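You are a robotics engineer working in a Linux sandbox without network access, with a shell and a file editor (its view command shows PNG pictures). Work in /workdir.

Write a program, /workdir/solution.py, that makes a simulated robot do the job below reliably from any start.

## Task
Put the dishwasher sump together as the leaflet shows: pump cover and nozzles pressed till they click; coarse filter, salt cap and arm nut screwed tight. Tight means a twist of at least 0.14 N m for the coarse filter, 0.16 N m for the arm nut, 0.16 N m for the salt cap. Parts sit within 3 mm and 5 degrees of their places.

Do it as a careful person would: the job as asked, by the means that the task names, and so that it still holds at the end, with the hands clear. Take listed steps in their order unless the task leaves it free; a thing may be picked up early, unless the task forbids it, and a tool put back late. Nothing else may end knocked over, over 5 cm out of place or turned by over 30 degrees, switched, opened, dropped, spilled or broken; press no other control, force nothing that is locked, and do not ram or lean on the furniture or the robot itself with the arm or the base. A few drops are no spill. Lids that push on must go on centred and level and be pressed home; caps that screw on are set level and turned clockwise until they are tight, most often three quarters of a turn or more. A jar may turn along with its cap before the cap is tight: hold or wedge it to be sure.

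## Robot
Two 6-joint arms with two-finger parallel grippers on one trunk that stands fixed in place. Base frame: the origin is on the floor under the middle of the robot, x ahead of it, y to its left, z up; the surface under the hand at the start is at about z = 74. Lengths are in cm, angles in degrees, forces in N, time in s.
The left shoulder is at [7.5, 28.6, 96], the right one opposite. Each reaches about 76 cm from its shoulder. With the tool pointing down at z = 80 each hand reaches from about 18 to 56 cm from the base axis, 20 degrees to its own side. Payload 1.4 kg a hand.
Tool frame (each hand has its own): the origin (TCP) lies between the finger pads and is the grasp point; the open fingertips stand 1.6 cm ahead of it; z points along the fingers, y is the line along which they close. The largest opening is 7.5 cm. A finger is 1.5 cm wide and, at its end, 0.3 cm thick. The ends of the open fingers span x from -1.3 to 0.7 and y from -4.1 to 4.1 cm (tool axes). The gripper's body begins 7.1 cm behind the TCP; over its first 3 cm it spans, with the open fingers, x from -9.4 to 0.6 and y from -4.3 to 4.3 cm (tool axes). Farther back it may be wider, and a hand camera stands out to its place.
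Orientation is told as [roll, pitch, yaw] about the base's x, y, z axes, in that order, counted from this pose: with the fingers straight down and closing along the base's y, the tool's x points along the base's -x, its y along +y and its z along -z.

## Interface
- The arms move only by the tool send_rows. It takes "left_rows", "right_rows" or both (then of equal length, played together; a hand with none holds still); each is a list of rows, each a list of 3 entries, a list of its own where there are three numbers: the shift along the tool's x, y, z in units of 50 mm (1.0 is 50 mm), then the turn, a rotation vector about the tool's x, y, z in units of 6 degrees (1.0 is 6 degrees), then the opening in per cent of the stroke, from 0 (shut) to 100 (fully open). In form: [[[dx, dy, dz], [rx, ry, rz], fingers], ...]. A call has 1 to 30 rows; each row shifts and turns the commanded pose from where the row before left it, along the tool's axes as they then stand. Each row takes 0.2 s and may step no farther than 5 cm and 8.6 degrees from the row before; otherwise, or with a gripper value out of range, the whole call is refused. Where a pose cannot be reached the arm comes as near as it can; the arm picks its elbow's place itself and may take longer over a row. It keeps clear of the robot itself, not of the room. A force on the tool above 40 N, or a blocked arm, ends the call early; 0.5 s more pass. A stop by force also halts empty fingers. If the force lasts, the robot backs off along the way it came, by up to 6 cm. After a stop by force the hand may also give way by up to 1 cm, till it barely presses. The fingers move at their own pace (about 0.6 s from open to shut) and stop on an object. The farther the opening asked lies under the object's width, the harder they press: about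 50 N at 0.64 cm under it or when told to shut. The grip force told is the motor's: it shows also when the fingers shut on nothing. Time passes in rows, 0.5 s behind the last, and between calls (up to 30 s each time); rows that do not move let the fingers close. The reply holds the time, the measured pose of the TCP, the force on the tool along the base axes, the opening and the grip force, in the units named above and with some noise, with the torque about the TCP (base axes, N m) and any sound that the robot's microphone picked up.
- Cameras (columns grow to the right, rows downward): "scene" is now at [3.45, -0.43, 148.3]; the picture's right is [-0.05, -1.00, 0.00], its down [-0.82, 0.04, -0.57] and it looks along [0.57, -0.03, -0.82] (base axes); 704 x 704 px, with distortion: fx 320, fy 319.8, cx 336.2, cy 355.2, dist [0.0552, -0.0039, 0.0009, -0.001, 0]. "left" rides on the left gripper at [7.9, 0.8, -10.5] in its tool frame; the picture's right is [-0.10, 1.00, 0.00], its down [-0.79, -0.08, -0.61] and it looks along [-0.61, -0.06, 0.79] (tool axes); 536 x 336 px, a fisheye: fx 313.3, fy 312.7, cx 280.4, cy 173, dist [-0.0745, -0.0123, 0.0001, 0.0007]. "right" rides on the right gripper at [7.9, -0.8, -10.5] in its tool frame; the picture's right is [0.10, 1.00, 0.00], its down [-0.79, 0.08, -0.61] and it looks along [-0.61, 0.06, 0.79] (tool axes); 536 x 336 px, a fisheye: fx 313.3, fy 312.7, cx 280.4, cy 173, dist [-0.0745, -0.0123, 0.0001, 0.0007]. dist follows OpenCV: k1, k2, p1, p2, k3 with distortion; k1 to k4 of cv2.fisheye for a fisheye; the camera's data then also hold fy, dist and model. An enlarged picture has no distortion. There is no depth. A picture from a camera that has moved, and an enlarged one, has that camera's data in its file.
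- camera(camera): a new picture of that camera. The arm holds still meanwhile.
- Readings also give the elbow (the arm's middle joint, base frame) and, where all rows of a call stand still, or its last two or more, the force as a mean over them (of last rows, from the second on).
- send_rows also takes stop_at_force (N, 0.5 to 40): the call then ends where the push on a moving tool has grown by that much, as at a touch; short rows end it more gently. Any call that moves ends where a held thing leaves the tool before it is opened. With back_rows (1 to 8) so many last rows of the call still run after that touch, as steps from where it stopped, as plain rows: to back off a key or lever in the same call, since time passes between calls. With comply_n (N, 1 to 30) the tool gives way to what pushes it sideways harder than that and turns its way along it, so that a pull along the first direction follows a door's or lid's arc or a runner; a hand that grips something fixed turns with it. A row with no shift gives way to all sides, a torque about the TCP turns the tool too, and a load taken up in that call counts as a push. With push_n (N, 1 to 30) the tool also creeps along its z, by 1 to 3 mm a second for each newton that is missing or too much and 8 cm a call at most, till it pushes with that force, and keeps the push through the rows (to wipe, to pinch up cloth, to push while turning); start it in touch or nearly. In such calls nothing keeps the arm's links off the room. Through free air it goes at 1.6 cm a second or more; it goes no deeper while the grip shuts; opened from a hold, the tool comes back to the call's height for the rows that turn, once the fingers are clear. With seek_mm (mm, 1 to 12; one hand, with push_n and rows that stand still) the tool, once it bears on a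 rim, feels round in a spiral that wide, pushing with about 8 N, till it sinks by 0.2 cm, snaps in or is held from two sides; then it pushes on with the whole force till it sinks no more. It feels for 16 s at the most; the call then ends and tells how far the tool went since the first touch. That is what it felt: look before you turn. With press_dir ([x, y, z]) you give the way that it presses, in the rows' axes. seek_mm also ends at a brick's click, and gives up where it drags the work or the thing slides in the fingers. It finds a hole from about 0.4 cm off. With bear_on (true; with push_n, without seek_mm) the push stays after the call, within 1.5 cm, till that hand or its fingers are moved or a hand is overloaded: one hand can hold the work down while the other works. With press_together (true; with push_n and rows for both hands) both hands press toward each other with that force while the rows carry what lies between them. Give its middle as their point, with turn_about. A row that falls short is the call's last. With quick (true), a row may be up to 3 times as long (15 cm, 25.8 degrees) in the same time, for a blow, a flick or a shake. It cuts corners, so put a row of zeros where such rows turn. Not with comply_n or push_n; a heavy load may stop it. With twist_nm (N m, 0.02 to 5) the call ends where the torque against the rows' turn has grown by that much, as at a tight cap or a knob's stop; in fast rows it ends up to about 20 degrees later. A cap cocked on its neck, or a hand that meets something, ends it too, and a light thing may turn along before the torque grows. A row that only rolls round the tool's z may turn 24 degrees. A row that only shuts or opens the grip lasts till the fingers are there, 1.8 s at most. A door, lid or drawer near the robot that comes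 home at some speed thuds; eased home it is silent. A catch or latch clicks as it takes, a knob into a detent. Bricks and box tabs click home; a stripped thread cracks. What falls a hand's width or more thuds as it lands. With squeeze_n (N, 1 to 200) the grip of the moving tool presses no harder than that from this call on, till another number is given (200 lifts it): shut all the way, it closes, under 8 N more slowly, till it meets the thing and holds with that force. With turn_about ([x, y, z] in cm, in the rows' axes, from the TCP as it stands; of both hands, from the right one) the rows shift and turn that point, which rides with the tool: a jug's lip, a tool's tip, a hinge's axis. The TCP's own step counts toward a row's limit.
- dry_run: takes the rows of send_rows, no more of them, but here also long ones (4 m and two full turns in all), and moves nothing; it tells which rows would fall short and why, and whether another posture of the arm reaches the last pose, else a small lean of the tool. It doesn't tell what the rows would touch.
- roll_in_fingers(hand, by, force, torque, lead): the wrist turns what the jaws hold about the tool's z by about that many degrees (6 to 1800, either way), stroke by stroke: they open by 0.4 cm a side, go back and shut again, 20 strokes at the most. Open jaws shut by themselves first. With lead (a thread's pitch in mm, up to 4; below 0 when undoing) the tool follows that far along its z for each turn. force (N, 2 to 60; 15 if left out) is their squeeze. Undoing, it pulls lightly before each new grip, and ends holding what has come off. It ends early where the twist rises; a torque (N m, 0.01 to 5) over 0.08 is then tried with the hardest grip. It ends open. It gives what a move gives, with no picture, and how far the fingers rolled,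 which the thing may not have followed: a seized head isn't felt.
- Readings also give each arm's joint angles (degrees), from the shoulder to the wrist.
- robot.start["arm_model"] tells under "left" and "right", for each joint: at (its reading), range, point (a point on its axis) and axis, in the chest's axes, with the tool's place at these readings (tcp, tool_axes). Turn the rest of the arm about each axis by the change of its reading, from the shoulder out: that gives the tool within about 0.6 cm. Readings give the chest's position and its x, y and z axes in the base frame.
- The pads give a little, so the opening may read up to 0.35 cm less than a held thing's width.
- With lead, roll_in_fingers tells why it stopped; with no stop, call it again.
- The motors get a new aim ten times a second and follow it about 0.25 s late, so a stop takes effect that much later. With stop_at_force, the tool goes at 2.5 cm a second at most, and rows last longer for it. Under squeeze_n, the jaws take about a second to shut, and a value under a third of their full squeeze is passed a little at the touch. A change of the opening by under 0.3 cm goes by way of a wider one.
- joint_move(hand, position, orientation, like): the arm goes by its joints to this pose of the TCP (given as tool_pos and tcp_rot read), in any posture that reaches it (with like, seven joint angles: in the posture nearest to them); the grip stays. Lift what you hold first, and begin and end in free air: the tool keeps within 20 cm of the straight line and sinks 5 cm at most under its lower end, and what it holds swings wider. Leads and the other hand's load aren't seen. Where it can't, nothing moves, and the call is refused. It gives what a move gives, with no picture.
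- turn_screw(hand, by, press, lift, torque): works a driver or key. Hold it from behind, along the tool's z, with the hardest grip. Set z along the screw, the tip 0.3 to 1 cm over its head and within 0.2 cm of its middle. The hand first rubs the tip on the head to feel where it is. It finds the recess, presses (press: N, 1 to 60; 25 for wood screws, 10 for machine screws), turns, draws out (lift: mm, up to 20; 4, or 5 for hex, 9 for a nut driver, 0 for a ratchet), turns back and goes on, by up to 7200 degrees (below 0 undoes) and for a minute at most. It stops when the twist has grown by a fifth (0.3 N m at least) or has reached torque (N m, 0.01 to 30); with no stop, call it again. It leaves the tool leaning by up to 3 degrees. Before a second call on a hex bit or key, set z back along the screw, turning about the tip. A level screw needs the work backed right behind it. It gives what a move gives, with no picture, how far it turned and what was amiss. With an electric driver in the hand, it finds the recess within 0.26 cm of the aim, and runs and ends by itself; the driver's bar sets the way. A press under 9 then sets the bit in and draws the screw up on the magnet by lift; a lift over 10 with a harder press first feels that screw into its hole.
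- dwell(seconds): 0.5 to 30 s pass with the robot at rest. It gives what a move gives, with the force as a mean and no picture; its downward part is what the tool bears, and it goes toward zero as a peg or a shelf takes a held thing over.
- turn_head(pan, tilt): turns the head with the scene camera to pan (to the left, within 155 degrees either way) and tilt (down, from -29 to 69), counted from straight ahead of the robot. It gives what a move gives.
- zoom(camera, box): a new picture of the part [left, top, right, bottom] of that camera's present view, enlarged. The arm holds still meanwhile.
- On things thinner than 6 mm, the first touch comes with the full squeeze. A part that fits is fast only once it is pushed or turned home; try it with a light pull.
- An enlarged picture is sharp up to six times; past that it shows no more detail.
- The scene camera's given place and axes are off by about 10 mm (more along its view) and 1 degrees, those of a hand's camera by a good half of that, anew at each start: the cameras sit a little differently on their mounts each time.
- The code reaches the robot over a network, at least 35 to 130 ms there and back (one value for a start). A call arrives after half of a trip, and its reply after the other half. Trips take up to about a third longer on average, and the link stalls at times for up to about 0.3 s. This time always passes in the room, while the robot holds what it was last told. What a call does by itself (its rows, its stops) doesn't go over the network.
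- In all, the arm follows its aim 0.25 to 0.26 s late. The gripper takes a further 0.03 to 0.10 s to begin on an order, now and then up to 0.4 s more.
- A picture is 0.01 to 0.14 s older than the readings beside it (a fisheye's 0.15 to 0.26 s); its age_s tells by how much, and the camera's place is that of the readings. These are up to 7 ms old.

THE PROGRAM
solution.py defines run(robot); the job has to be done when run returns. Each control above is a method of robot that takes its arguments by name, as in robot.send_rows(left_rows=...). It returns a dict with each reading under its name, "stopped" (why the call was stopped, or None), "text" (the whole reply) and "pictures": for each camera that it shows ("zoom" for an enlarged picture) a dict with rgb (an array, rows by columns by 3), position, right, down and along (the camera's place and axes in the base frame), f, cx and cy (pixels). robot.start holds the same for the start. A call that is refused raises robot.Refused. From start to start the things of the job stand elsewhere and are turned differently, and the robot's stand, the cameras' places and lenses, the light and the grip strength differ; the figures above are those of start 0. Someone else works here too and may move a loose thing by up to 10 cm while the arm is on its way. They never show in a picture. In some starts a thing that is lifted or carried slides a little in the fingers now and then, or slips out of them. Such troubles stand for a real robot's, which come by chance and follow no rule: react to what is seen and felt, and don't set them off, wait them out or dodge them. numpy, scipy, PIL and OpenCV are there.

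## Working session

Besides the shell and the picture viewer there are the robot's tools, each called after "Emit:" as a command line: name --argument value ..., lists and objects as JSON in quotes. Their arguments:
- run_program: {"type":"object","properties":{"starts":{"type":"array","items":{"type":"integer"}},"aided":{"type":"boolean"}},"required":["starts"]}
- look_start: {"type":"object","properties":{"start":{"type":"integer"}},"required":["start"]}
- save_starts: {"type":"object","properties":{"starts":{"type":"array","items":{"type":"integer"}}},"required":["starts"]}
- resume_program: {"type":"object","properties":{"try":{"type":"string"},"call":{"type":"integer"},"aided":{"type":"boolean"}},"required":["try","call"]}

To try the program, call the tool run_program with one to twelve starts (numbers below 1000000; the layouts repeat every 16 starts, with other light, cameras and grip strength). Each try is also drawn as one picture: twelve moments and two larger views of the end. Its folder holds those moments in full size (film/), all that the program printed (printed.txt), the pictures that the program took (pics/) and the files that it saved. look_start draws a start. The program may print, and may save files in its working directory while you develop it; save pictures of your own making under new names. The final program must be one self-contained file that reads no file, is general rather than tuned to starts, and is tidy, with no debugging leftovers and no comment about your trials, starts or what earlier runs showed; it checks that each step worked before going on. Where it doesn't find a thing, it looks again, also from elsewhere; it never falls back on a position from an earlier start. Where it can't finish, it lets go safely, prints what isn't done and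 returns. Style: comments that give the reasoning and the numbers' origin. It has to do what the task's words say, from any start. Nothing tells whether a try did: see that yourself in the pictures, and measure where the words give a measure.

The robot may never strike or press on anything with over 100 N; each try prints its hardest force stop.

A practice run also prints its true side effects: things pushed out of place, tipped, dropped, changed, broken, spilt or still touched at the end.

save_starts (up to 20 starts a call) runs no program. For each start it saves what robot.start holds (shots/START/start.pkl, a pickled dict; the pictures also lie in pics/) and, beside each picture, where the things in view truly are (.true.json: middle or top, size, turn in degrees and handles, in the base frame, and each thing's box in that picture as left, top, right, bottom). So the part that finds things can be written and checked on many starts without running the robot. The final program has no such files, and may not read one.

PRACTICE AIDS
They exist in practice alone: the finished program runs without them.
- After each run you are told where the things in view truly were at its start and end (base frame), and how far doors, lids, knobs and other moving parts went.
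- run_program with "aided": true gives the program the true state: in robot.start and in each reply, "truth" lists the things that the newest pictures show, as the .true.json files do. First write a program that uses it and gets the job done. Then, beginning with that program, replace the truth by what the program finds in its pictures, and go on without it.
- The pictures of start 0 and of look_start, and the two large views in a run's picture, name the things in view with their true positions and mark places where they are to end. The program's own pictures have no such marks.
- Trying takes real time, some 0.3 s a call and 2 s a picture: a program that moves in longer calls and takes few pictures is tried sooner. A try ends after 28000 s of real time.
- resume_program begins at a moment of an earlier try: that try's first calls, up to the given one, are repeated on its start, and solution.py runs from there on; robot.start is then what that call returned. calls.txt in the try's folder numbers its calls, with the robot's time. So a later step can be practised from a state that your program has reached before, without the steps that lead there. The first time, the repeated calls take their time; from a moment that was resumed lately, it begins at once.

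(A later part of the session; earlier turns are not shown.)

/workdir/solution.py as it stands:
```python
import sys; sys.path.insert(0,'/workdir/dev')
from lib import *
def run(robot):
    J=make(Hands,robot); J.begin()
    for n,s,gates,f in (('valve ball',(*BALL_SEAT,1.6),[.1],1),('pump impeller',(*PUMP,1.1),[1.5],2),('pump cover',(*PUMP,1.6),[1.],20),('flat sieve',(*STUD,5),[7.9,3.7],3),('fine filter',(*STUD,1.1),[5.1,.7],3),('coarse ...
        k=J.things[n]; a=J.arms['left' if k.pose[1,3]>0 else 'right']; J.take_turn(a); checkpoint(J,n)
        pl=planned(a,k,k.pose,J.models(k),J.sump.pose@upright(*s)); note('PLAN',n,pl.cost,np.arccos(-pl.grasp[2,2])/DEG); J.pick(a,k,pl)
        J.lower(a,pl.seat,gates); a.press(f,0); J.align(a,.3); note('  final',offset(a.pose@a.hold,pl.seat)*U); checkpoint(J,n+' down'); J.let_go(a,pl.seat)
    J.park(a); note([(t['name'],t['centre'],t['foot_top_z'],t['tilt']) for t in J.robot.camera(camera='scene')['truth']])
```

Emit:
run_program --starts '[6,7]' --aided true

```text
start 6: the program crashed; ended at 278 s after 214 calls; force stops 0; side effects: none; picture: runs/011_start6/film.png
truly, at the start (base frame, cm): pump impeller middle [40.8, -30.0, 76.3], turned -92.0 degrees; valve ball middle [40.2, -45.2, 76.0], turned -2.0 degrees; flat sieve middle [34.9, 10.5, 76.0], turned -107.0 degrees; fine filter middle [61.8, 12.8, 77.0], turned -58.0 degrees; thrust ring middle [40.6, -35.4, 75.7], turned -92.0 degrees; nozzle arm middle [56.3, -35.6, 75.0], turned -123.0 degrees; pump cover middle [59.2, 21.7, 75.5], turned -86.0 degrees; coarse filter middle [51.2, 19.1, 77.6], turned -51.0 degrees; arm nut middle [40.4, -40.6, 76.0], turned -92.0 degrees; yellow nozzle middle [33.9, -39.4, 75.6], turned -92.0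 degrees; green nozzle middle [34.3, -29.4, 75.6], turned -92.0 degrees; green nozzle middle [33.7, -44.4, 75.6], turned -92.0 degrees; yellow nozzle middle [34.1, -34.4, 75.6], turned -92.0 degrees; salt cap middle [63.5, -54.0, 74.9], turned -82.0 degrees; sieve rest middle [35.2, 11.7, 74.7], turned -107.0 degrees; peg board middle [38.0, -37.1, 74.9], turned -92.0 degrees
truly, at the end (base frame, cm): pump impeller middle [53.2, 2.7, 77.4], turned -60.0 degrees; valve ball middle [45.4, 2.5, 76.5], turned 42.0 degrees; flat sieve middle [49.0, -4.1, 80.2], turned -90.0 degrees; fine filter middle [48.7, -4.5, 78.8], turned -79.0 degrees; thrust ring middle [40.6, -35.4, 75.7], turned -92.0 degrees; nozzle arm middle [56.3, -35.6, 75.0], turned -123.0 degrees; coarse filter middle [51.2, 19.1, 77.6], turned -51.0 degrees; arm nut middle [40.4, -40.6, 76.0], turned -92.0 degrees; yellow nozzle middle [33.9, -39.4, 75.6], turned -92.0 degrees; green nozzle middle [34.3, -29.4, 75.6], turned -92.0 degrees; green nozzle middle [33.7, -44.4, 75.6], turned -92.0 degrees; yellow nozzle middle [34.1, -34.4, 75.6], turned -92.0 degrees; salt cap middle [63.5, -54.0, 74.9], turned -82.0 degrees; sieve rest middle [35.1, 11.7, 74.7], turned -108.0 degrees; peg board middle [38.0, -37.1, 74.9], turned -92.0 degrees; sump leaflet middle [76.7, -20.1, 87.3], turned -87.0 degrees
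CK 168 flat sieve down t=268 cpu=63
  sight sump 0.671 1714 [ 0.12  0.05  0.19 -0.02 -0.22 -0.57]
SEATED flat sieve 0.828 [-0.01 -0.06  0.36  2.42 -0.06  0.63] [([49.0, -4.1, 80.2], [79.2, 81.2], 2, -89.0)]
CK 173 fine filter t=275 cpu=65
PLAN fine filter 3.95 33.0
  sight fine filter 0.852 433 [ 0.1   0.34  0.42  0.33 -0.48 -0.02]
  sight fine filter 0.812 429 [ 0.1   0.23  0.11  0.12 -0.38 -0.02]
  at grasp [-0.03 -0.02  0.03 -0.09 -0.17 -0.2 ] 46.084
  shut [-0.02 -0.02 -0.06  0.01  0.11 -0.18] 5.59 58.5
  load fine filter 0.754 386 [-0.06 -0.04  0.01 -0.07 -0.12  0.09] 5.59
  load fine filter 0.75 386 [ 0.02  0.   -0.03 -0.07  0.1   0.07] 5.59
  sight sump 0.64 774 [ 0.09  0.13  0.1   0.11 -0.15 -0.22]
  near [-0.37 -0.05  5.41  0.26  0.4  -0.29] [ 3.6 -1.5  1.2]
  load fine filter 0.757 385 [ 0.01  0.   -0.03 -0.05  0.09  0.05] 5.59
  sight sump 0.611 762 [-0.08 -0.02 -0.03  0.34  0.51 -0.13]
  settled [-0.09  0.08  5.17  0.14  0.31 -0.13] [0.9 0.2 0.1]
  through [-0.08  0.06  4.78 -0.15  0.06  0.05] [ 1.2 -1.5  0.6]
  near [-0.01  0.02  1.84 -0.21 -0.18 -0.01] [0.8 0.  0.5]
  load fine filter 0.737 360 [-0.02 -0.    0.03  0.05 -0.11 -0.06] 5.59
  sight sump 0.583 689 [ 0.13  0.02  0.09  0.12 -0.39 -0.43]
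  settled [-0.03  0.01  0.97 -0.1   0.06  0.13] [-3.   2.2 -0.9]
  through [0.   0.06 0.67 0.03 0.07 0.18] [-3.6  2.3  2.6]
  down [ 0.03  0.05  0.69 -0.04 -0.01  0.18] [ 1.4 -0.4  2.6]
  press [47.41 -4.66 82.64] [-2.48  1.93  2.89] [ 0.52 -0.39 -0.47 -0.36 -1.02 -0.32]
  load fine filter 0.725 356 [-0.    0.    0.01 -0.04  0.07  0.04] 5.59
  sight sump 0.537 681 [ 0.03 -0.05 -0.07 -0.16 -0.13  0.  ]
  final [0.02 0.04 0.65 0.05 0.01 0.16]
CK 209 fine filter down t=330 cpu=76
  sight sump 0.667 866 [ 0.02 -0.01  0.1  -0.01 -0.17  0.06]
SEATED fine filter 0.745 [ 0.02  0.24  0.64  2.07 -0.32 -0.01] [([48.7, -4.5, 78.8], [75.6, 81.9], 2, -79.0)]
CK 214 coarse filter t=340 cpu=77
Traceback (most recent call last):
  File "solution.py", line 7, in run
    pl=planned(a,k,k.pose,J.models(k),J.sump.pose@upright(*s)); note('PLAN',n,pl.cost,np.arccos(-pl.grasp[2,2])/DEG); J.pick(a,k,pl)
                                                                                                 ~~~~~~~~^^^^^
TypeError: 'NoneType' object is not subscriptable

start 7: the program crashed; ended at 299 s after 222 calls; force stops 0; side effects: su fine is still touched; picture: runs/011_start7/film.png
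truly, at the start (base frame, cm): pump impeller middle [44.4, -32.5, 76.3], turned -101.0 degrees; valve ball middle [41.5, -47.5, 76.0], turned -11.0 degrees; flat sieve middle [41.9, 24.2, 76.0], turned -98.0 degrees; fine filter middle [64.7, 9.9, 77.0], turned -61.0 degrees; thrust ring middle [43.4, -37.8, 75.7], turned -101.0 degrees; nozzle arm middle [62.3, -32.5, 75.0], turned -98.0 degrees; pump cover middle [59.8, 31.8, 75.5], turned -108.0 degrees; coarse filter middle [56.4, 23.1, 77.6], turned -126.0 degrees; arm nut middle [42.4, -42.9, 76.0], turned -101.0 degrees; yellow nozzle middle [36.2, -40.8, 75.6], turned -101.0 degrees; green nozzle middle [38.1, -31.0, 75.6], turned -101.0 degrees; green nozzle middle [35.2, -45.7, 75.6], turned -101.0 degrees; yellow nozzle middle [37.1, -35.9, 75.6], turned -101.0 degrees; salt cap middle [65.0, -50.3, 74.9], turned -100.0 degrees; peg board middle [40.6, -39.1, 74.9], turned -101.0 degrees; sieve rest middle [42.0, 25.5, 74.7], turned -98.0 degrees
truly, at the end (base frame, cm): pump impeller middle [51.2, 1.8, 76.2], turned -71.0 degrees; valve ball middle [45.4, 2.5, 76.5], turned 45.0 degrees; flat sieve middle [49.7, -3.9, 79.8], turned -95.0 degrees; fine filter middle [49.6, -4.8, 82.1], turned -82.0 degrees; thrust ring middle [43.3, -37.9, 75.7], turned -101.0 degrees; nozzle arm middle [62.3, -32.5, 75.0], turned -98.0 degrees; coarse filter middle [56.4, 23.1, 77.6], turned -126.0 degrees; arm nut middle [42.3, -43.0, 76.0], turned -101.0 degrees; yellow nozzle middle [36.1, -40.8, 75.6], turned -101.0 degrees; green nozzle middle [38.1, -31.0, 75.6], turned -101.0 degrees; green nozzle middle [35.2, -45.7, 75.6], turned -101.0 degrees; yellow nozzle middle [37.1, -35.9, 75.6], turned -101.0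 degrees; salt cap middle [65.0, -50.3, 74.9], turned -100.0 degrees; peg board middle [40.5, -39.1, 74.9], turned -101.0 degrees; sieve rest middle [42.0, 25.6, 74.7], turned -98.0 degrees; sump leaflet middle [82.6, 3.2, 87.3], turned -83.0 degrees
8 -0.8  -0.12]
CK 181 flat sieve down t=278 cpu=62
  sight sump 0.584 1556 [-0.1  -0.08  0.07  0.12  0.45 -0.14]
SEATED flat sieve 0.809 [ 0.07  0.06  0.11  1.21  0.5  -0.17] [([49.1, -3.9, 80.0], [79.2, 80.7], 1, -90.0)]
CK 186 fine filter t=287 cpu=65
PLAN fine filter 6.785 36.0
  sight fine filter 0.833 406 [ 0.09  0.09  0.25 -0.29 -0.26  0.02]
  sight fine filter 0.801 429 [-0.16  0.08 -0.23 -0.01  0.08  0.01]
  at grasp [ 0.02  0.02  0.01 -0.16 -0.08 -0.12] 49.126
  shut [-0.07  0.   -0.01 -0.05 -0.01 -0.06] 5.59 58.9
  load fine filter 0.761 383 [-0.22 -0.02 -0.12  0.12 -0.39 -0.1 ] 5.59
  load fine filter 0.779 382 [ 0.01  0.   -0.01 -0.04 -0.01  0.04] 5.59
  sight sump 0.602 799 [-0.02 -0.11 -0.07 -0.04  0.37  0.29]
  near [-0.08  0.35  5.92  0.03 -0.07 -0.08] [ 3.5 -2.  -0.1]
  load fine filter 0.77 382 [ 0.    0.   -0.    0.01  0.02 -0.01] 5.59
  sight sump 0.614 761 [ 0.   -0.04  0.03 -0.06  0.04  0.1 ]
  settled [-0.02 -0.    5.36 -0.07  0.01  0.15] [-1.8  1.4 -0.2]
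  through [ 0.09 -0.15  5.12 -0.19 -0.25  0.23] [-1.4  2.9  2.8]
  near [ 0.14 -0.19  4.85 -0.97 -1.15  0.26] [-5.   4.1 15.5]
  load fine filter 0.806 361 [ 0.01  0.   -0.03 -0.03  0.26  0.03] 5.59
  sight sump 0.634 718 [-0.09 -0.06 -0.24  0.16  0.28 -0.01]
  !! ['stops so far: 1', 'stopped in row 2 (left hand): the arm was blocked; the commanded pose is now the measured one']
  !! ['stops so far: 1']
  settled [ 1.75 -1.16  3.68 -2.88 -3.62  1.03] [-3.2  1.9  7.7]
  !! ['stops so far: 1']
  through [ 1.77 -1.18  3.65 -3.01 -3.77  1.04] [-2.5  1.8 11.6]
  !! ['stops so far: 1']
  down [ 1.78 -1.18  3.63 -3.01 -3.77  1.04] [-2.   3.1 11.2]
  !! ['stops so far: 1']
  press [49.11 -4.81 85.36] [-1.94  2.2  11.69] [-1.34  0.94 -3.53  2.84  3.59 -0.84]
  load fine filter 0.21 357 [ 0.05 -0.02 -0.03 -0.15 -0.5   0.3 ] 5.55
Traceback (most recent call last):
  File "solution.py", line 8, in run
    J.lower(a,pl.seat,gates); a.press(f,0); J.align(a,.3); note('  final',offset(a.pose@a.hold,pl.seat)*U); checkpoint(J,n+' down'); J.let_go(a,pl.seat)
                                            ~~~~~~~^^^^^^
  File "/workdir/src/90_job.py", line 61, in align
    raise Mishap(f"the {arm.load.name} is no longer in the fingers")
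lib.Mishap: the fine filter is no longer in the fingers
```

```bash
cd /workdir && ls && wc -l src/*.py dev/*.py solution.py && cat src/10_geometry.py src/20_shape.py
```

```text
__pycache__
dev
mont.py
pics
runs
shots
solution.py
src
start0
tmp
   67 src/10_geometry.py
  141 src/20_shape.py
  120 src/30_view.py
  100 src/40_fit.py
  107 src/50_kit.py
   75 src/60_search.py
  222 src/70_arm.py
  106 src/80_plan.py
  135 src/85_bench.py
  100 src/90_job.py
   76 dev/base.py
   25 dev/fingercal.py
   41 dev/fingercal2.py
   45 dev/lib.py
   73 dev/partcal.py
    9 dev/sceneviews.py
   51 dev/sumpcal.py
    9 solution.py
 1502 total
# ----------------------------------------------------------------------------------------------
# Geometry. Lengths are in cm, angles in radians, poses are 4 x 4 matrices.
# ----------------------------------------------------------------------------------------------
DEG = np.pi / 180
UP = np.array([0.0, 0.0, 1.0])
inv = np.linalg.inv
norm = np.linalg.norm


def rotation(vector):
    return cv2.Rodrigues(np.asarray(vector, float))[0]


def rotvec(matrix):
    return Rotation.from_matrix(matrix[:3, :3]).as_rotvec()


def turned(angle):
    return rotation([0, 0, angle])


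def frame(axes=None, origin=(0, 0, 0)):
    pose = np.eye(4)
    if axes is not None:
        pose[:3, :3] = axes[:3, :3]
    pose[:3, 3] = origin
    return pose


def upright(x, y, z, yaw=0.0):
    return frame(turned(yaw), (x, y, z))


def shifted(pose, shift):
    return frame(pose, pose[:3, 3] + shift)


def nudged(pose, step):
    """The pose shifted by step[:3] and turned about its own origin by step[3:]."""
    return frame(rotation(step[3:]) @ pose[:3, :3], pose[:3, 3] + step[:3])


def offset(pose, base):
    """The step that nudges base into pose."""
    return np.r_[pose[:3, 3] - base[:3, 3], rotvec(pose[:3, :3] @ base[:3, :3].T)]


def apply(pose, points):
    return np.asarray(points, float) @ pose[:3, :3].T + pose[:3, 3]


def yaw_of(pose):
    return np.arctan2(pose[1, 0] - pose[0, 1], pose[0, 0] + pose[1, 1])


def tilt_of(pose):
    return np.arccos(np.clip(pose[2, 2], -1, 1))


def wrapped(angle, period=2 * np.pi):
    return (angle + period / 2) % period - period / 2


def unit(vectors):
    return vectors / np.maximum(norm(vectors, axis=-1, keepdims=True), 1e-12)


class Shape:
    """A rigid thing as the cameras see it: points along its edges, and the surfaces that hide."""

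    def __init__(self, spacing):
        self.spacing = spacing
        self.points = np.zeros((0, 3))
        self.tangents = np.zeros((0, 3))
        self.bands = []     # turned surfaces: x, y, r0, z0, r1, z1
        self.flanks = []    # those of them whose outline shows
        self.blocks = []    # lowest and highest corner
        self.spheres = []   # height of the centre, radius

    def _along(self, length):
        count = max(2, int(length / self.spacing + 0.37))
        return (np.arange(count)[:, None] + 0.5) / count

    def _add(self, points, tangents):
        self.points = np.vstack([self.points, points])
        self.tangents = np.vstack([self.tangents, np.broadcast_to(tangents, points.shape)])
        return self

    def lines(self, *corners):
        corners = np.array(corners, float)
        for a, b in zip(corners, corners[1:]):
            self._add(a + (b - a) * self._along(norm(b - a)), unit(b - a))
        return self

    def rectangle(self, x0, x1, y0, y1, z):
        return self.lines((x0, y0, z), (x1, y0, z), (x1, y1, z), (x0, y1, z), (x0, y0, z))

    def box(self, x, y, z0, z1, solid=True):
        """A centred box that reaches x and y to either side, with its twelve edges."""
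        for corner in itertools.product((-x, x), (-y, y)):
            self.lines((*corner, z0), (*corner, z1))
        self.rectangle(-x, x, -y, y, z0).rectangle(-x, x, -y, y, z1)
        return self.block(-x, x, -y, y, z0, z1) if solid else self

    def circle(self, radius, z, at=(0, 0)):
        angle = 2 * np.pi * self._along(max(2 * np.pi * radius, 16 * self.spacing))
        cos, sin = np.cos(angle), np.sin(angle)
        return self._add(np.hstack([cos, sin, 0 * cos]) * radius + (*at, z),
                         np.hstack([-sin, cos, 0 * cos]))

    def block(self, x0, x1, y0, y1, z0, z1):
        self.blocks.append(((x0, y0, z0), (x1, y1, z1)))
        return self

    def sphere(self, z, radius):
        self.spheres.append((z, radius))
        return self

    def lathe(self, profile, at=(0, 0), faint=()):
        """A turned body from its (radius, height) corners; the faint ones show no usable edge."""
        for index, (radius, z) in enumerate(profile):
            if radius > 0 and index not in faint:
                self.circle(radius, z, at)
        for (r0, z0), (r1, z1) in zip(profile, profile[1:]):
            self.bands.append((*at, r0, z0, r1, z1))
            if z1 - z0 > 0.25:
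                self.flanks.append((*at, r0, z0, r1, z1))
        return self

    def hull(self):
        """Up to about 120 points that mark out the room that the thing takes."""
        balls = [z * UP + radius * np.vstack([np.eye(3), -np.eye(3)]) for z, radius in self.spheres]
        return np.vstack([self.points[::len(self.points) // 120 + 1], *balls])

    def middle(self):
        return UP * self.hull[:, 2].max() / 2

    def distance(self, points):
        """How far points (any leading axes) are from the surface; below zero inside a block."""
        nearest = np.full(points.shape[:-1], np.inf)
        for low, high in self.blocks:
            out = np.maximum(low - points, points - high)
            nearest = np.minimum(nearest, norm(np.maximum(out, 0), axis=-1) + np.minimum(out.max(-1), 0))
        for x, y, r0, z0, r1, z1 in self.bands:
            r, z = np.hypot(points[..., 0] - x, points[..., 1] - y) - r0, points[..., 2] - z0
            share = np.clip((r * (r1 - r0) + z * (z1 - z0)) / ((r1 - r0) ** 2 + (z1 - z0) ** 2), 0, 1)
            nearest = np.minimum(nearest, np.hypot(r - share * (r1 - r0), z - share * (z1 - z0)))
        for z, radius in self.spheres:
            nearest = np.minimum(nearest, norm(points - z * UP, axis=-1) - radius)
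        return nearest

    def edges(self, eye):
        """Edge points and their directions, with the outlines of round bodies seen from eye."""
        points, tangents = [self.points], [self.tangents]
        for x, y, r0, z0, r1, z1 in self.flanks:
            cosine = (r0 + (r1 - r0) * (eye[2] - z0) / (z1 - z0)) / np.hypot(eye[0] - x, eye[1] - y)
            for side in (-1, 1) if abs(cosine) < 0.9 else ():
                angle = np.arctan2(eye[1] - y, eye[0] - x) + side * np.arccos(cosine)
                out = np.array([np.cos(angle), np.sin(angle), 0])
                a, b = out * r0 + (x, y, z0), out * r1 + (x, y, z1)
                points.append(a + (b - a) * self._along(z1 - z0))
                tangents.append(np.broadcast_to(unit(b - a), points[-1].shape))
        for z, radius in self.spheres:
            away = eye - z * UP
            across = unit(np.cross(away, (0.6, 0.8, 0)))
            upward = np.cross(unit(away), across)
            angle = 2 * np.pi * self._along(2 * np.pi * radius)
            ratio = radius ** 2 / (away @ away)
            points.append(z * UP + away * ratio + radius * np.sqrt(1 - ratio)
                          * (np.cos(angle) * across + np.sin(angle) * upward))
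            tangents.append(np.cos(angle) * upward - np.sin(angle) * across)
        return np.vstack(points), np.vstack(tangents)

    def hides(self, eye, points, skin=0.04):
        """Which of the points lie behind a surface by more than skin, seen from eye."""
        ray = unit(eye - points)
        ray[np.abs(ray) < 1e-9] = 1e-9
        reach = norm(eye - points, axis=1)
        hidden = np.zeros(len(points), bool)
        dx, dy, dz = ray.T
        for low, high in self.blocks:
            a, b = (low - points) / ray, (high - points) / ray
            enter, leave = np.minimum(a, b).max(1), np.maximum(a, b).min(1)
            hidden |= (leave > np.maximum(enter, 0) + skin) & (enter < reach)
        for x, y, r0, z0, r1, z1 in self.bands:
            px, py, pz = (points - (x, y, z0)).T
            if abs(z1 - z0) < 0.01:
                t = -pz / dz
                r = np.hypot(px + t * dx, py + t * dy)
                hidden |= (t > skin) & (t < reach) & ((r - r0) * (r - r1) < 0)
                continue
            slope = (r1 - r0) / (z1 - z0)
            r = r0 + slope * pz
            a = dx * dx + dy * dy - (slope * dz) ** 2 + 1e-12
            b = px * dx + py * dy - r * slope * dz
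            root = b * b - a * (px * px + py * py - r * r)
            for sign in (-1, 1):
                t = (sign * np.sqrt(np.abs(root)) - b) / a
                share = (pz + t * dz) / (z1 - z0)
                hidden |= (root > 0) & (t > skin) & (t < reach) & (share > 0) & (share < 1)
        for z, radius in self.spheres:
            t = ((z * UP - points) * ray).sum(1)
            hidden |= (t > skin) & (norm(points + t[:, None] * ray - z * UP, axis=1) < radius)
        return hidden
```

```bash
cd /workdir && cat src/30_view.py src/40_fit.py
```

```text
class View:
    """An enlarged picture, which is a plain pinhole view, and where its camera is thought to be."""

    def __init__(self, picture, pose):
        self.rgb = np.asarray(picture["rgb"])
        self.size = self.rgb.shape[0]
        self.f = float(picture["f"])
        self.centre = np.array([picture["cx"], picture["cy"]], float) - 0.5
        self.pose = pose
        self.blind = np.zeros(self.rgb.shape[:2], np.uint8)    # where the robot itself shows
        # The square root lifts edges in the dark tub to the weight of those on the bright table;
        # colour counts more than brightness, because shadows have none.
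        red, green, blue = cv2.split(20 * np.sqrt(self.rgb.astype(np.float32) + 8))
        self.image = cv2.merge([cv2.GaussianBlur((red + green + blue) / 3, (0, 0), 0.6),
                                cv2.GaussianBlur(0.9 * (red - green), (0, 0), 0.9),
                                cv2.GaussianBlur(0.3 * (red + green - 2 * blue), (0, 0), 0.9)])
        self._maps = {}

    def project(self, points):
        """Pixels of points that are given in the camera's frame."""
        return self.centre + self.f * points[..., :2] / np.maximum(points[..., 2:], 0.1)

    def pixels(self, points):
        return self.project(apply(inv(self.pose), points))

    def ground(self, pixels, z):
        """Where the rays through these pixels meet the height z."""
        flat = (np.asarray(pixels, float) - self.centre) / self.f
        rays = flat @ self.pose[:3, :2].T + self.pose[:3, 2]
        return self.pose[:3, 3] + rays * (z - self.pose[2, 3]) / rays[..., 2:]

    def shows(self, pixels, margin=4):
        inside = ((pixels > margin) & (pixels < self.size - 1 - margin)).all(-1)
        index = np.clip(pixels, 0, self.size - 1).astype(int)
        return inside & (self.blind[index[..., 1], index[..., 0]] == 0)

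    def edges(self, things, others=()):
        """The visible edge points and directions of things, a list of (shape, pose).

        others may hide them. Edges that pass close behind another thing are left out too,
        because it is just how the two stand to each other that is not yet known."""
        eye = self.pose[:3, 3]
        found = [(pose, *shape.edges(apply(inv(pose), eye))) for shape, pose in things]
        points = np.vstack([apply(pose, p) for pose, p, _ in found])
        tangents = np.vstack([t @ pose[:3, :3].T for pose, _, t in found])
        keep = self.shows(self.pixels(points)) & ((points - eye) @ self.pose[:3, 2] > 3)
        keep &= np.abs((unit(points - eye) * tangents).sum(1)) < 0.97
        points, tangents = points[keep], tangents[keep]
        beside = [0.12 * sign * self.pose[:3, axis] for axis in (0, 1) for sign in (-1, 1)]
        for group, shifts, skin in ((things, [0], 0.04), (others, beside, 0.5)):
            for (shape, pose), shift in itertools.product(group, shifts):
                back = inv(pose)
                keep = ~shape.hides(apply(back, eye), apply(back, points + shift), skin)
                points, tangents = points[keep], tangents[keep]
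        return points, tangents

    def outline(self, points, tangents):
        """Pixels and unit normals of edge points."""
        pixels = self.pixels(points)
        along = unit(self.pixels(points + 0.01 * tangents) - pixels)
        return pixels, along[:, ::-1] * (1, -1)

    def crossings(self, pixels, normals, reach, count=5):
        """The strongest edges along each normal: their distances and strengths (0 to 1)."""
        steps = np.arange(-reach - 2, reach + 3, dtype=np.float32)
        total = 0
        for aside in (-2.4, -1.2, 0, 1.2, 2.4):
            grid = ((pixels + aside * normals[:, ::-1] * (1, -1))[:, None]
                    + steps[:, None] * normals[:, None]).astype(np.float32)
            total = total + cv2.remap(self.image, grid, None, cv2.INTER_LINEAR,
                                      borderMode=cv2.BORDER_REPLICATE)
        slope = norm(total[:, 2:] - total[:, :-2], axis=2) / 10
        before, here, after = slope[:, :-2], slope[:, 1:-1], slope[:, 2:]
        peaks = np.where((here >= before) & (here > after), here, 0)
        places = steps[2:-2] + 0.5 * (after - before) / np.maximum(2 * here - before - after, 1e-6)
        order = np.argsort(-peaks, axis=1)[:, :count]
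        peaks = np.take_along_axis(peaks, order, 1)
        places = np.where(peaks > 0, np.take_along_axis(places, order, 1), 99)
        peaks = np.maximum(peaks - 0.6, 0)    # the cameras' grain gives slopes up to about 0.6
        return places, peaks / (peaks + 1.5)

    def tints(self):
        """Brightness, redness and blueness as logarithms, counted from those of the table's mat.

        The mat fills most of a wide picture, and dividing by it takes out light and colour cast."""
        red, green, blue = cv2.split(np.log(cv2.GaussianBlur(self.rgb.astype(np.float32), (0, 0), 1) + 8))
        tints = cv2.merge([green, red - green, blue - green])
        return tints - np.median(tints[self.size // 4:-self.size // 4:4, ::4], axis=(0, 1))

    def tints_at(self, points):
        index = np.clip(np.round(self.pixels(points)), 0, self.size - 1).astype(int)
        return self.tints[index[..., 1], index[..., 0]]

    def edge_maps(self, slack):
        """For eight directions: how near each pixel is to an edge that runs that way (0 to 1)."""
        if slack not in self._maps:
            image = cv2.GaussianBlur(self.image, (0, 0), 0.9)
            gx, gy = (cv2.Sobel(image, cv2.CV_32F, a, 1 - a) / 8 for a in (1, 0))
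            xx, yy, xy = (gx * gx).sum(2), (gy * gy).sum(2), (gx * gy).sum(2)
            strength = np.maximum(np.hypot(xx - yy, 2 * xy) ** 0.5 - 0.7, 0)
            strength /= strength + 1.2
            angle = 0.5 * np.arctan2(2 * xy, xx - yy)
            disc = cv2.getStructuringElement(cv2.MORPH_ELLIPSE, (2 * (slack // 2) + 1,) * 2)
            maps = []
            for direction in np.arange(8) * np.pi / 8:
                agrees = np.clip(1.8 - np.abs(wrapped(angle - direction, np.pi)) / 0.24, 0, 1)
                spread = cv2.dilate((strength * agrees).astype(np.float32), disc)
                maps.append(cv2.GaussianBlur(spread, (0, 0), 0.4 * slack))
            self._maps[slack] = np.array(maps)
        return self._maps[slack]

    def match(self, pixels, normals, slack):
        """How well outlines (any leading axes, then points) lie on edges of the picture."""
        direction = np.round(np.arctan2(normals[..., 1], normals[..., 0]) * 8 / np.pi).astype(int) % 8
        index = np.clip(np.round(pixels), 0, self.size - 1).astype(int)
        near = self.edge_maps(slack)[direction, index[..., 1], index[..., 0]]
        return np.where(self.shows(pixels, 1), near, 0.15).mean(-1)


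# quality: share of the visible edges that were found; spread: covariance of a nudge of the pose.
Fit = collections.namedtuple("Fit", "pose quality spread count")


def doubt(across, height, tilt, yaw):
    """A covariance for nudges, from standard deviations in cm and degrees."""
    return np.diag([across, across, height, tilt * DEG, tilt * DEG, yaw * DEG]) ** 2 + 1e-10 * np.eye(6)


def lever(arm):
    """Turns a nudge about one point into the same motion told about a point arm further on."""
    matrix = np.eye(6)
    matrix[:3, 3:] = np.cross(arm, np.eye(3))
    return matrix


def normal_motion(view, points, normals, pivot):
    """How far each edge point moves along its normal, in pixels, per unit of a nudge about pivot."""
    local = apply(inv(view.pose), points)
    depth = local[:, 2:]
    inward = -(normals * local[:, :2]).sum(1, keepdims=True) / depth
    by_shift = view.f / depth * np.hstack([normals, inward]) @ view.pose[:3, :3].T
    return np.hstack([by_shift, np.cross(points - pivot, by_shift)])


def likely_poses(view, parts, pose, prior, others, count):
    """A random search through the prior that narrows down; gives the few best distinct poses."""
    points, tangents = view.edges([(shape, pose @ place) for shape, place in parts], others)
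    if len(points) < 12:
        return []
    random = np.random.default_rng(0)
    some = random.permutation(len(points))[:220]
    points = points[some]
    normals = view.outline(points, tangents[some])[1]
    root = np.linalg.cholesky(prior)
    motion = normal_motion(view, points, normals, pose[:3, 3]) @ root / np.sqrt(len(points))
    _, gains, axes = np.linalg.svd(motion, full_matrices=False)
    root = root @ axes.T
    draws = 1.2 * random.standard_normal((int(np.clip(np.prod(1 + gains / 1.5) * 12, 300, 6000)), 6))
    for slack in (11, 7, 3) if gains[0] > 6 else (5, 3):
        steps = draws @ root.T
        turns = Rotation.from_rotvec(-steps[:, 3:]).as_matrix()
        pixels = view.pixels((points - pose[:3, 3]) @ turns + (pose[:3, 3] + steps[:, :3])[:, None])
        order = np.argsort(0.003 * (draws ** 2).sum(1) - view.match(pixels, normals, slack))[:400]
        best = []
        while len(order) and len(best) < 24:
            best.append(order[0])
            order = order[norm((draws[order] - draws[order[0]]) * gains, axis=1) > 1 + slack / 3]
        kept = draws[best]
        scatter = random.standard_normal((50, *kept.shape)) * np.minimum(0.2 * slack / gains, 0.6)
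        draws = np.vstack([kept, (kept + scatter).reshape(-1, 6)])
    return [nudged(pose, root @ draw) for draw in kept[:count]]


def snapped(views, parts, pose, guess, prior, others, widths=(3.0, 1.5, 0.8)):
    """Pulls the model's edges on to the nearest edges of the pictures, ever more choosily."""
    stiffness = inv(prior)
    for width in widths:
        motions, places, strengths, weights = [], [], [], []
        for view in views:
            points, tangents = view.edges([(shape, pose @ place) for shape, place in parts], others)
            if len(points) < 8:
                continue
            pixels, normals = view.outline(points, tangents)
            motions.append(normal_motion(view, points, normals, pose[:3, 3]))
            place, strength = view.crossings(pixels, normals, int(3 * width) + 2)
            places.append(place)
            strengths.append(strength)
            # Points less than 8 pixels apart share their errors, so they share their weight.
            apart = np.median(norm(np.diff(pixels, axis=0), axis=1))
            weights.append(np.full(len(points), min(apart / 8, 1)))
        if not motions:
            return Fit(guess, 0.0, prior, 0)
        motion, place, strength, weight = map(np.concatenate, (motions, places, strengths, weights))
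        step, gone = np.zeros(6), offset(pose, guess)
        for narrowing in (1, 1, 0.8, 0.8, 0.65, 0.65):
            miss = place - (motion @ step)[:, None]
            pull = strength ** 2 * np.exp(-0.5 * (miss / (width * narrowing)) ** 2)
            pull *= (weight / (pull.sum(1) + 0.15) / (width * narrowing) ** 2)[:, None]
            known = stiffness + motion.T @ (motion * pull.sum(1, keepdims=True))
            step = np.linalg.solve(known, motion.T @ (pull * place).sum(1) - stiffness @ gone)
        pose = nudged(pose, step)
    miss = place - (motion @ step)[:, None]
    found = (np.minimum(strength / 0.5, 1) * np.exp(-0.5 * miss ** 2)).max(1)
    return Fit(pose, np.average(found, weights=weight), inv(known), len(found))


def fitted(views, parts, guess, prior, others=(), tries=3):
    """The pose near guess at which parts, a list of (shape, place), best explain the pictures."""
    starts = [guess] + likely_poses(views[0], parts, guess, prior, others, tries)
    fits = [snapped(views, parts, start, guess, prior, others) for start in starts]
    most = max(fit.count for fit in fits) + 1

    def merit(fit):
        gone = offset(fit.pose, guess)
        return fit.quality * (fit.count / most) ** 0.3 - 0.002 * gone @ np.linalg.solve(prior, gone)

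    return max(fits, key=merit)
```

```bash
cd /workdir && cat src/50_kit.py src/60_search.py
```

```text
# ----------------------------------------------------------------------------------------------
# The kit. Its sizes were measured by fitting these same models to close pictures from many sides.
# Every thing has its origin in the middle of its foot, z up and x along its length or its rib.
# ----------------------------------------------------------------------------------------------
TABLE = 74.0

# Places on the sump, whose x points to the salt neck's end and whose y points away from the robot.
FLOOR, DECK = 1.0, 5.0
BALL_SEAT, PUMP, STUD = (-9.75, -3.6), (-9.05, 2.2), (-2.75, -0.5)
SPINDLE, NECK = (3.55, 1.8), (10.55, -4.0)
INNER_HOLE, OUTER_HOLE = 4.7, 8.4    # from the middle of the nozzle arm


def sump_shape():
    shape = Shape(0.3).box(14.25, 7.8, 0, DECK, solid=False).block(-14.25, 14.25, -7.8, 7.8, 0, FLOOR)
    shape.rectangle(-12.75, 6.25, -6, 6, DECK).rectangle(-12.75, 6.25, -6, 6, FLOOR)
    shape.block(-14.25, -12.75, -7.8, 7.8, 0, DECK).block(6.25, 14.25, -7.8, 7.8, 0, DECK)
    shape.block(-14.25, 14.25, -7.8, -6, 0, DECK).block(-14.25, 14.25, 6, 7.8, 0, DECK)
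    for at, outer, inner, foot, top in ((PUMP, 2.483, 2.137, FLOOR, 2.15), (STUD, 2.98, 2.53, FLOOR, 1.75),
                                        (BALL_SEAT, 1.24, 0.52, FLOOR, 1.78), (NECK, 1.934, 1.467, DECK, 6.4)):
        shape.lathe([(outer, foot), (outer, top), (inner, top), (inner, foot)], at, faint=(0, 3))
    shape.lathe([(0.232, FLOOR), (0.232, 2.6), (0, 2.6)], PUMP, faint=(0,))
    shape.lathe([(0.276, FLOOR), (0.276, 2.63), (0, 2.63)], STUD, faint=(0,))
    return shape.lathe([(1.31, FLOOR), (1.31, 8.7), (0.688, 8.7), (0.688, 11.6), (0.496, 11.6),
                        (0.496, 12.89), (0, 12.89)], SPINDLE, faint=(4,))


def sieve_shape():
    """The sieve's origin is in its collar. Its dots are the best edges that it has."""
    shape = Shape(0.25).block(-10.6, 9.6, -6.1, 7.1, 0, 0.27)
    shape.rectangle(-10.6, 9.6, -6.1, 7.1, 0.42).rectangle(-10.22, 9.22, -5.7, 6.7, 0.42)
    shape.lathe([(2.955, 0.28), (2.955, 1.2), (2.55, 1.2), (2.55, 0.28)], faint=(0, 3))
    for x, y in itertools.product(np.arange(-8.364, 8, 2), np.arange(-3.111, 5, 2)):
        if np.hypot(x, y) > 3.7 and np.hypot(x - 6.3, y - 2.3) > 2.1:
            shape.circle(0.733, 0.28, (x, y))
    return shape.circle(1.35, 0.28, (6.3, 2.3))


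def nozzle_arm_shape():
    shape = Shape(0.15).box(10.2, 1.227, 0.13, 1.34)
    for x in (-OUTER_HOLE, -INNER_HOLE, INNER_HOLE, OUTER_HOLE):
        shape.circle(0.434, 1.34, (x, 0))
    return shape.lathe([(1.67, 0.13), (1.67, 2), (0.713, 2), (0.713, 0)], faint=(0, 3))


def nozzle_shape():
    return Shape(0.07).lathe([(0, 0), (0.4, 0), (0.4, 0.7), (0.75, 0.7), (0.75, 1.8), (0.554, 2.03),
                              (0.159, 2.03), (0, 2.03)], faint=(2,))


# width: between the pads; lowest: how far down on the thing the fingertips may come;
# yaws: the ways that the fingers may lean, in the thing's frame (None: any way).
Grip = collections.namedtuple("Grip", "width lowest yaws", defaults=(None,))
RIB_ENDS, RIB_SIDES = (-np.pi / 2, np.pi / 2), (0, np.pi)


@dataclasses.dataclass(eq=False)
class Thing:
    name: str
    shape: Shape
    colour: tuple              # as View.tints gives it
    paint: tuple               # radius and height of a circle on which that colour shows
    period: float = 0.0        # the turn after which it looks the same again (0: it is round)
    grips: tuple = ()
    pose: np.ndarray = None

    @property
    def model(self):
        return self.shape, self.pose

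    @property
    def centre(self):
        return apply(self.pose, self.shape.middle)


def make_kit():
    lathe = lambda spacing, profile, *faint: Shape(spacing).lathe(profile, faint=faint)
    things = [
        Thing("sump", sump_shape(), (-0.2, 0.13, 0.11), (6.9, DECK), 2 * np.pi),
        Thing("peg board", Shape(0.3).box(10.5, 6.2, 0, 1.3), (0.13, 0.31, -0.21), (5.5, 1.3), np.pi),
        Thing("valve ball", Shape(0.08).sphere(0.9, 0.9), (-0.29, 0.8, -0.66), (0.4, 1.1), 0, (Grip(1.8, 0.4),)),
        Thing("pump impeller",
              lathe(0.1, [(1.8, 0), (1.8, 0.3), (0.698, 0.3), (0.698, 2), (0.319, 2), (0.319, 0)], 2, 5),
              (0.11, 0.15, 0.07), (1.2, 0.5), 0, (Grip(1.4, 1.25),)),
        Thing("pump cover", lathe(0.15, [(2.88, 0.16), (2.88, 1.93), (0, 1.93)]).box(1.783, 0.271, 1.93, 3.1),
              (0.43, 0.14, 0.09), (2.3, 1.93), np.pi, (Grip(3.6, 2.1, RIB_ENDS), Grip(5.8, 0.5))),
        Thing("flat sieve", sieve_shape(), (-0.4, 0.16, 0.09), (5, 0.28), 2 * np.pi, (Grip(5.9, 0.45),)),
        Thing("fine filter",
              lathe(0.15, [(2.41, 0.2), (2.41, 5.08), (2.8, 5.08), (2.8, 6), (2.2, 6), (2, 5.82), (2, 0)], 1, 6),
              (-0.27, -0.34, 0.6), (2.5, 6), 0, (Grip(5.6, 5.3),)),
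        Thing("coarse filter",
              lathe(0.15, [(1.83, 0.13), (1.83, 5.83), (2.4, 5.83), (2.4, 6.07), (0, 6.07)], 1)
              .box(2.138, 0.392, 6.07, 7.3),
              (-0.28, 0.1, 0.15), (1.6, 6.07), np.pi, (Grip(4.3, 6.3, RIB_ENDS), Grip(0.8, 6.3, RIB_SIDES), Grip(3.66, 3.0))),
        Thing("salt cap", lathe(0.12, [(2.42, 0.05), (2.42, 1.4), (2.238, 1.8), (0, 1.8)]),
              (-0.03, -0.42, 0.15), (1.7, 1.8), 0, (Grip(4.85, 0.4),)),
        Thing("thrust ring", lathe(0.1, [(1.3, 0.05), (1.3, 0.8), (0.729, 0.8), (0.729, 0)], 3),
              (0.51, 0.15, 0.09), (1.03, 0.8), 0, (Grip(2.55, 0.15),)),
        Thing("nozzle arm", nozzle_arm_shape(), (0.18, 0.11, 0.15), (1.05, 1.9), np.pi, (Grip(3.25, 1.45),)),
        Thing("arm nut", lathe(0.1, [(1.5, 0.3), (1.5, 1.5), (0.53, 1.5), (0.53, 0)], 3),
              (-0.67, 0.13, 0.16), (1.0, 1.5), 0, (Grip(3.0, 0.35),))]
    for name, colour in (("yellow", (0.3, 0.31, -1.03)), ("green", (-0.07, -0.44, -0.34))):
        things += [Thing(f"{name} nozzle {number}", nozzle_shape(), colour, (0.5, 1.7), 0, (Grip(1.5, 0.9),))
                   for number in (1, 2)]
    return {thing.name: thing for thing in things}


# ----------------------------------------------------------------------------------------------
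# Finding things with the scene camera.
# ----------------------------------------------------------------------------------------------
def zoomed(robot, camera, lens, points):
    """An enlarged picture that holds the points, which are given in the camera's frame."""
    off_axis = np.arctan2(norm(points[:, :2], axis=1), points[:, 2])
    radius = np.tan(np.minimum(off_axis, 1.2)) if camera == "scene" else off_axis
    pixels = unit(points[:, :2]) * lens["f"] * radius[:, None] + (lens["cx"], lens["cy"])
    size = np.array(lens["rgb"].shape[1::-1])
    half = max(np.ptp(pixels, axis=0).max(), size[0] / 6) / 2    # sharp up to six times
    half = np.minimum(half, size / 2)
    middle = np.clip((pixels.min(0) + pixels.max(0)) / 2, half, size - half)
    box = [int(round(side)) for side in (*(middle - half), *(middle + half))]
    return robot.zoom(camera=camera, box=box)["pictures"]["zoom"]


def told_pose(picture):
    axes = np.array([picture["right"], picture["down"], picture["along"]]).T
    return frame(Rotation.from_matrix(axes).as_matrix(), picture["position"])


def corners_of(region):
    return np.array([(x, y, TABLE) for x in region[:2] for y in region[2:]], float)


def likeness(view, thing, points):
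    """How like the thing's colour the picture is at these points (0 to 1, over the last axis)."""
    miss = view.tints_at(points) - thing.colour
    leeway = 0.06 + 0.3 * norm(thing.colour[1:])    # a glint pales a strong colour
    hue = np.exp(-0.5 * (miss[..., 1:] ** 2).sum(-1) / leeway ** 2).mean(-1)
    return hue * np.exp(-0.5 * (miss[..., 0].mean(-1) / 0.35) ** 2)


def searched(view, thing, rest, spots, others):
    """Tries the thing, lying as rest, on all spots and turned every way; gives (score, pose)s."""
    shape, standing = thing.shape, rest[2, 2] > 0.9
    radius, height = thing.paint if standing else (min(thing.paint[0], shape.middle[2] / 2), shape.middle[2])
    angle = np.arange(20) * np.pi / 10
    paint = np.c_[radius * np.cos(angle), radius * np.sin(angle), 0 * angle] + apply(rest, height * UP)
    colour = likeness(view, thing, spots[:, None] + paint)
    spots = spots[np.argsort(-colour)[:min(2500, (colour > max(0.25, 0.6 * colour.max())).sum())]]
    period = thing.period if abs(rest[2, 2]) > 0.9 else 2 * np.pi
    reach = norm(apply(rest, shape.hull)[:, :2], axis=1).max()
    if reach > 5:
        # A long thing must show its colour all along its border: the sieve's holes alone have
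        # enough edges to match any outline.
        top = shape.hull[np.abs(shape.hull[:, 2] - height) < 0.7]
        paint = apply(rest, top - 0.5 * np.sign(top) * (1, 1, 0))
    random, tried = np.random.default_rng(0), []
    tiles = np.floor(spots[:, :2] / (12 + 3 * reach)) @ (1, 100)    # within a tile the same edges show
    for tile, yaw in itertools.product(np.unique(tiles), np.arange(0, period + 1e-6, 0.6 / reach)):
        here = spots[tiles == tile]
        colour = likeness(view, thing, here[:, None] + paint[::len(paint) // 25 + 1] @ turned(-yaw))
        here, colour = here[colour > 0.4], colour[colour > 0.4]
        if not len(here):
            continue
        points, tangents = view.edges([(shape, upright(*here[0], yaw) @ rest)])
        if len(points) < 12:
            continue
        some = random.permutation(len(points))[:70]
        normals = view.outline(points[some], tangents[some])[1]
        pixels = view.pixels(points[some] + (here - here[0])[:, None])
        scores = view.match(pixels, normals, 5 if reach > 5 else 3) * colour ** 0.5
        tried += [(scores[index], *here[index], yaw) for index in np.argsort(-scores)[:40]]
    tried, found = np.array(sorted(tried, reverse=True)), []
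    while len(tried) and len(found) < 5:
        spot, apart = upright(*tried[0, 1:]), tried - tried[0]
        tried = tried[(norm(apart[:, 1:3], axis=1) > 0.8 + 0.1 * reach)
                      | (np.abs(wrapped(apart[:, 4], period or 1)) > 0.5)]
        fit = snapped([view], [(shape, rest)], spot, spot, doubt(0.4, 0.02, 0.2, 6), others)
        colour = likeness(view, thing, apply(fit.pose, paint))
        found.append((fit.quality * colour ** 0.5 * min(1, fit.count / 40), fit.pose @ rest))
    return sorted(found, key=lambda entry: -entry[0])
```

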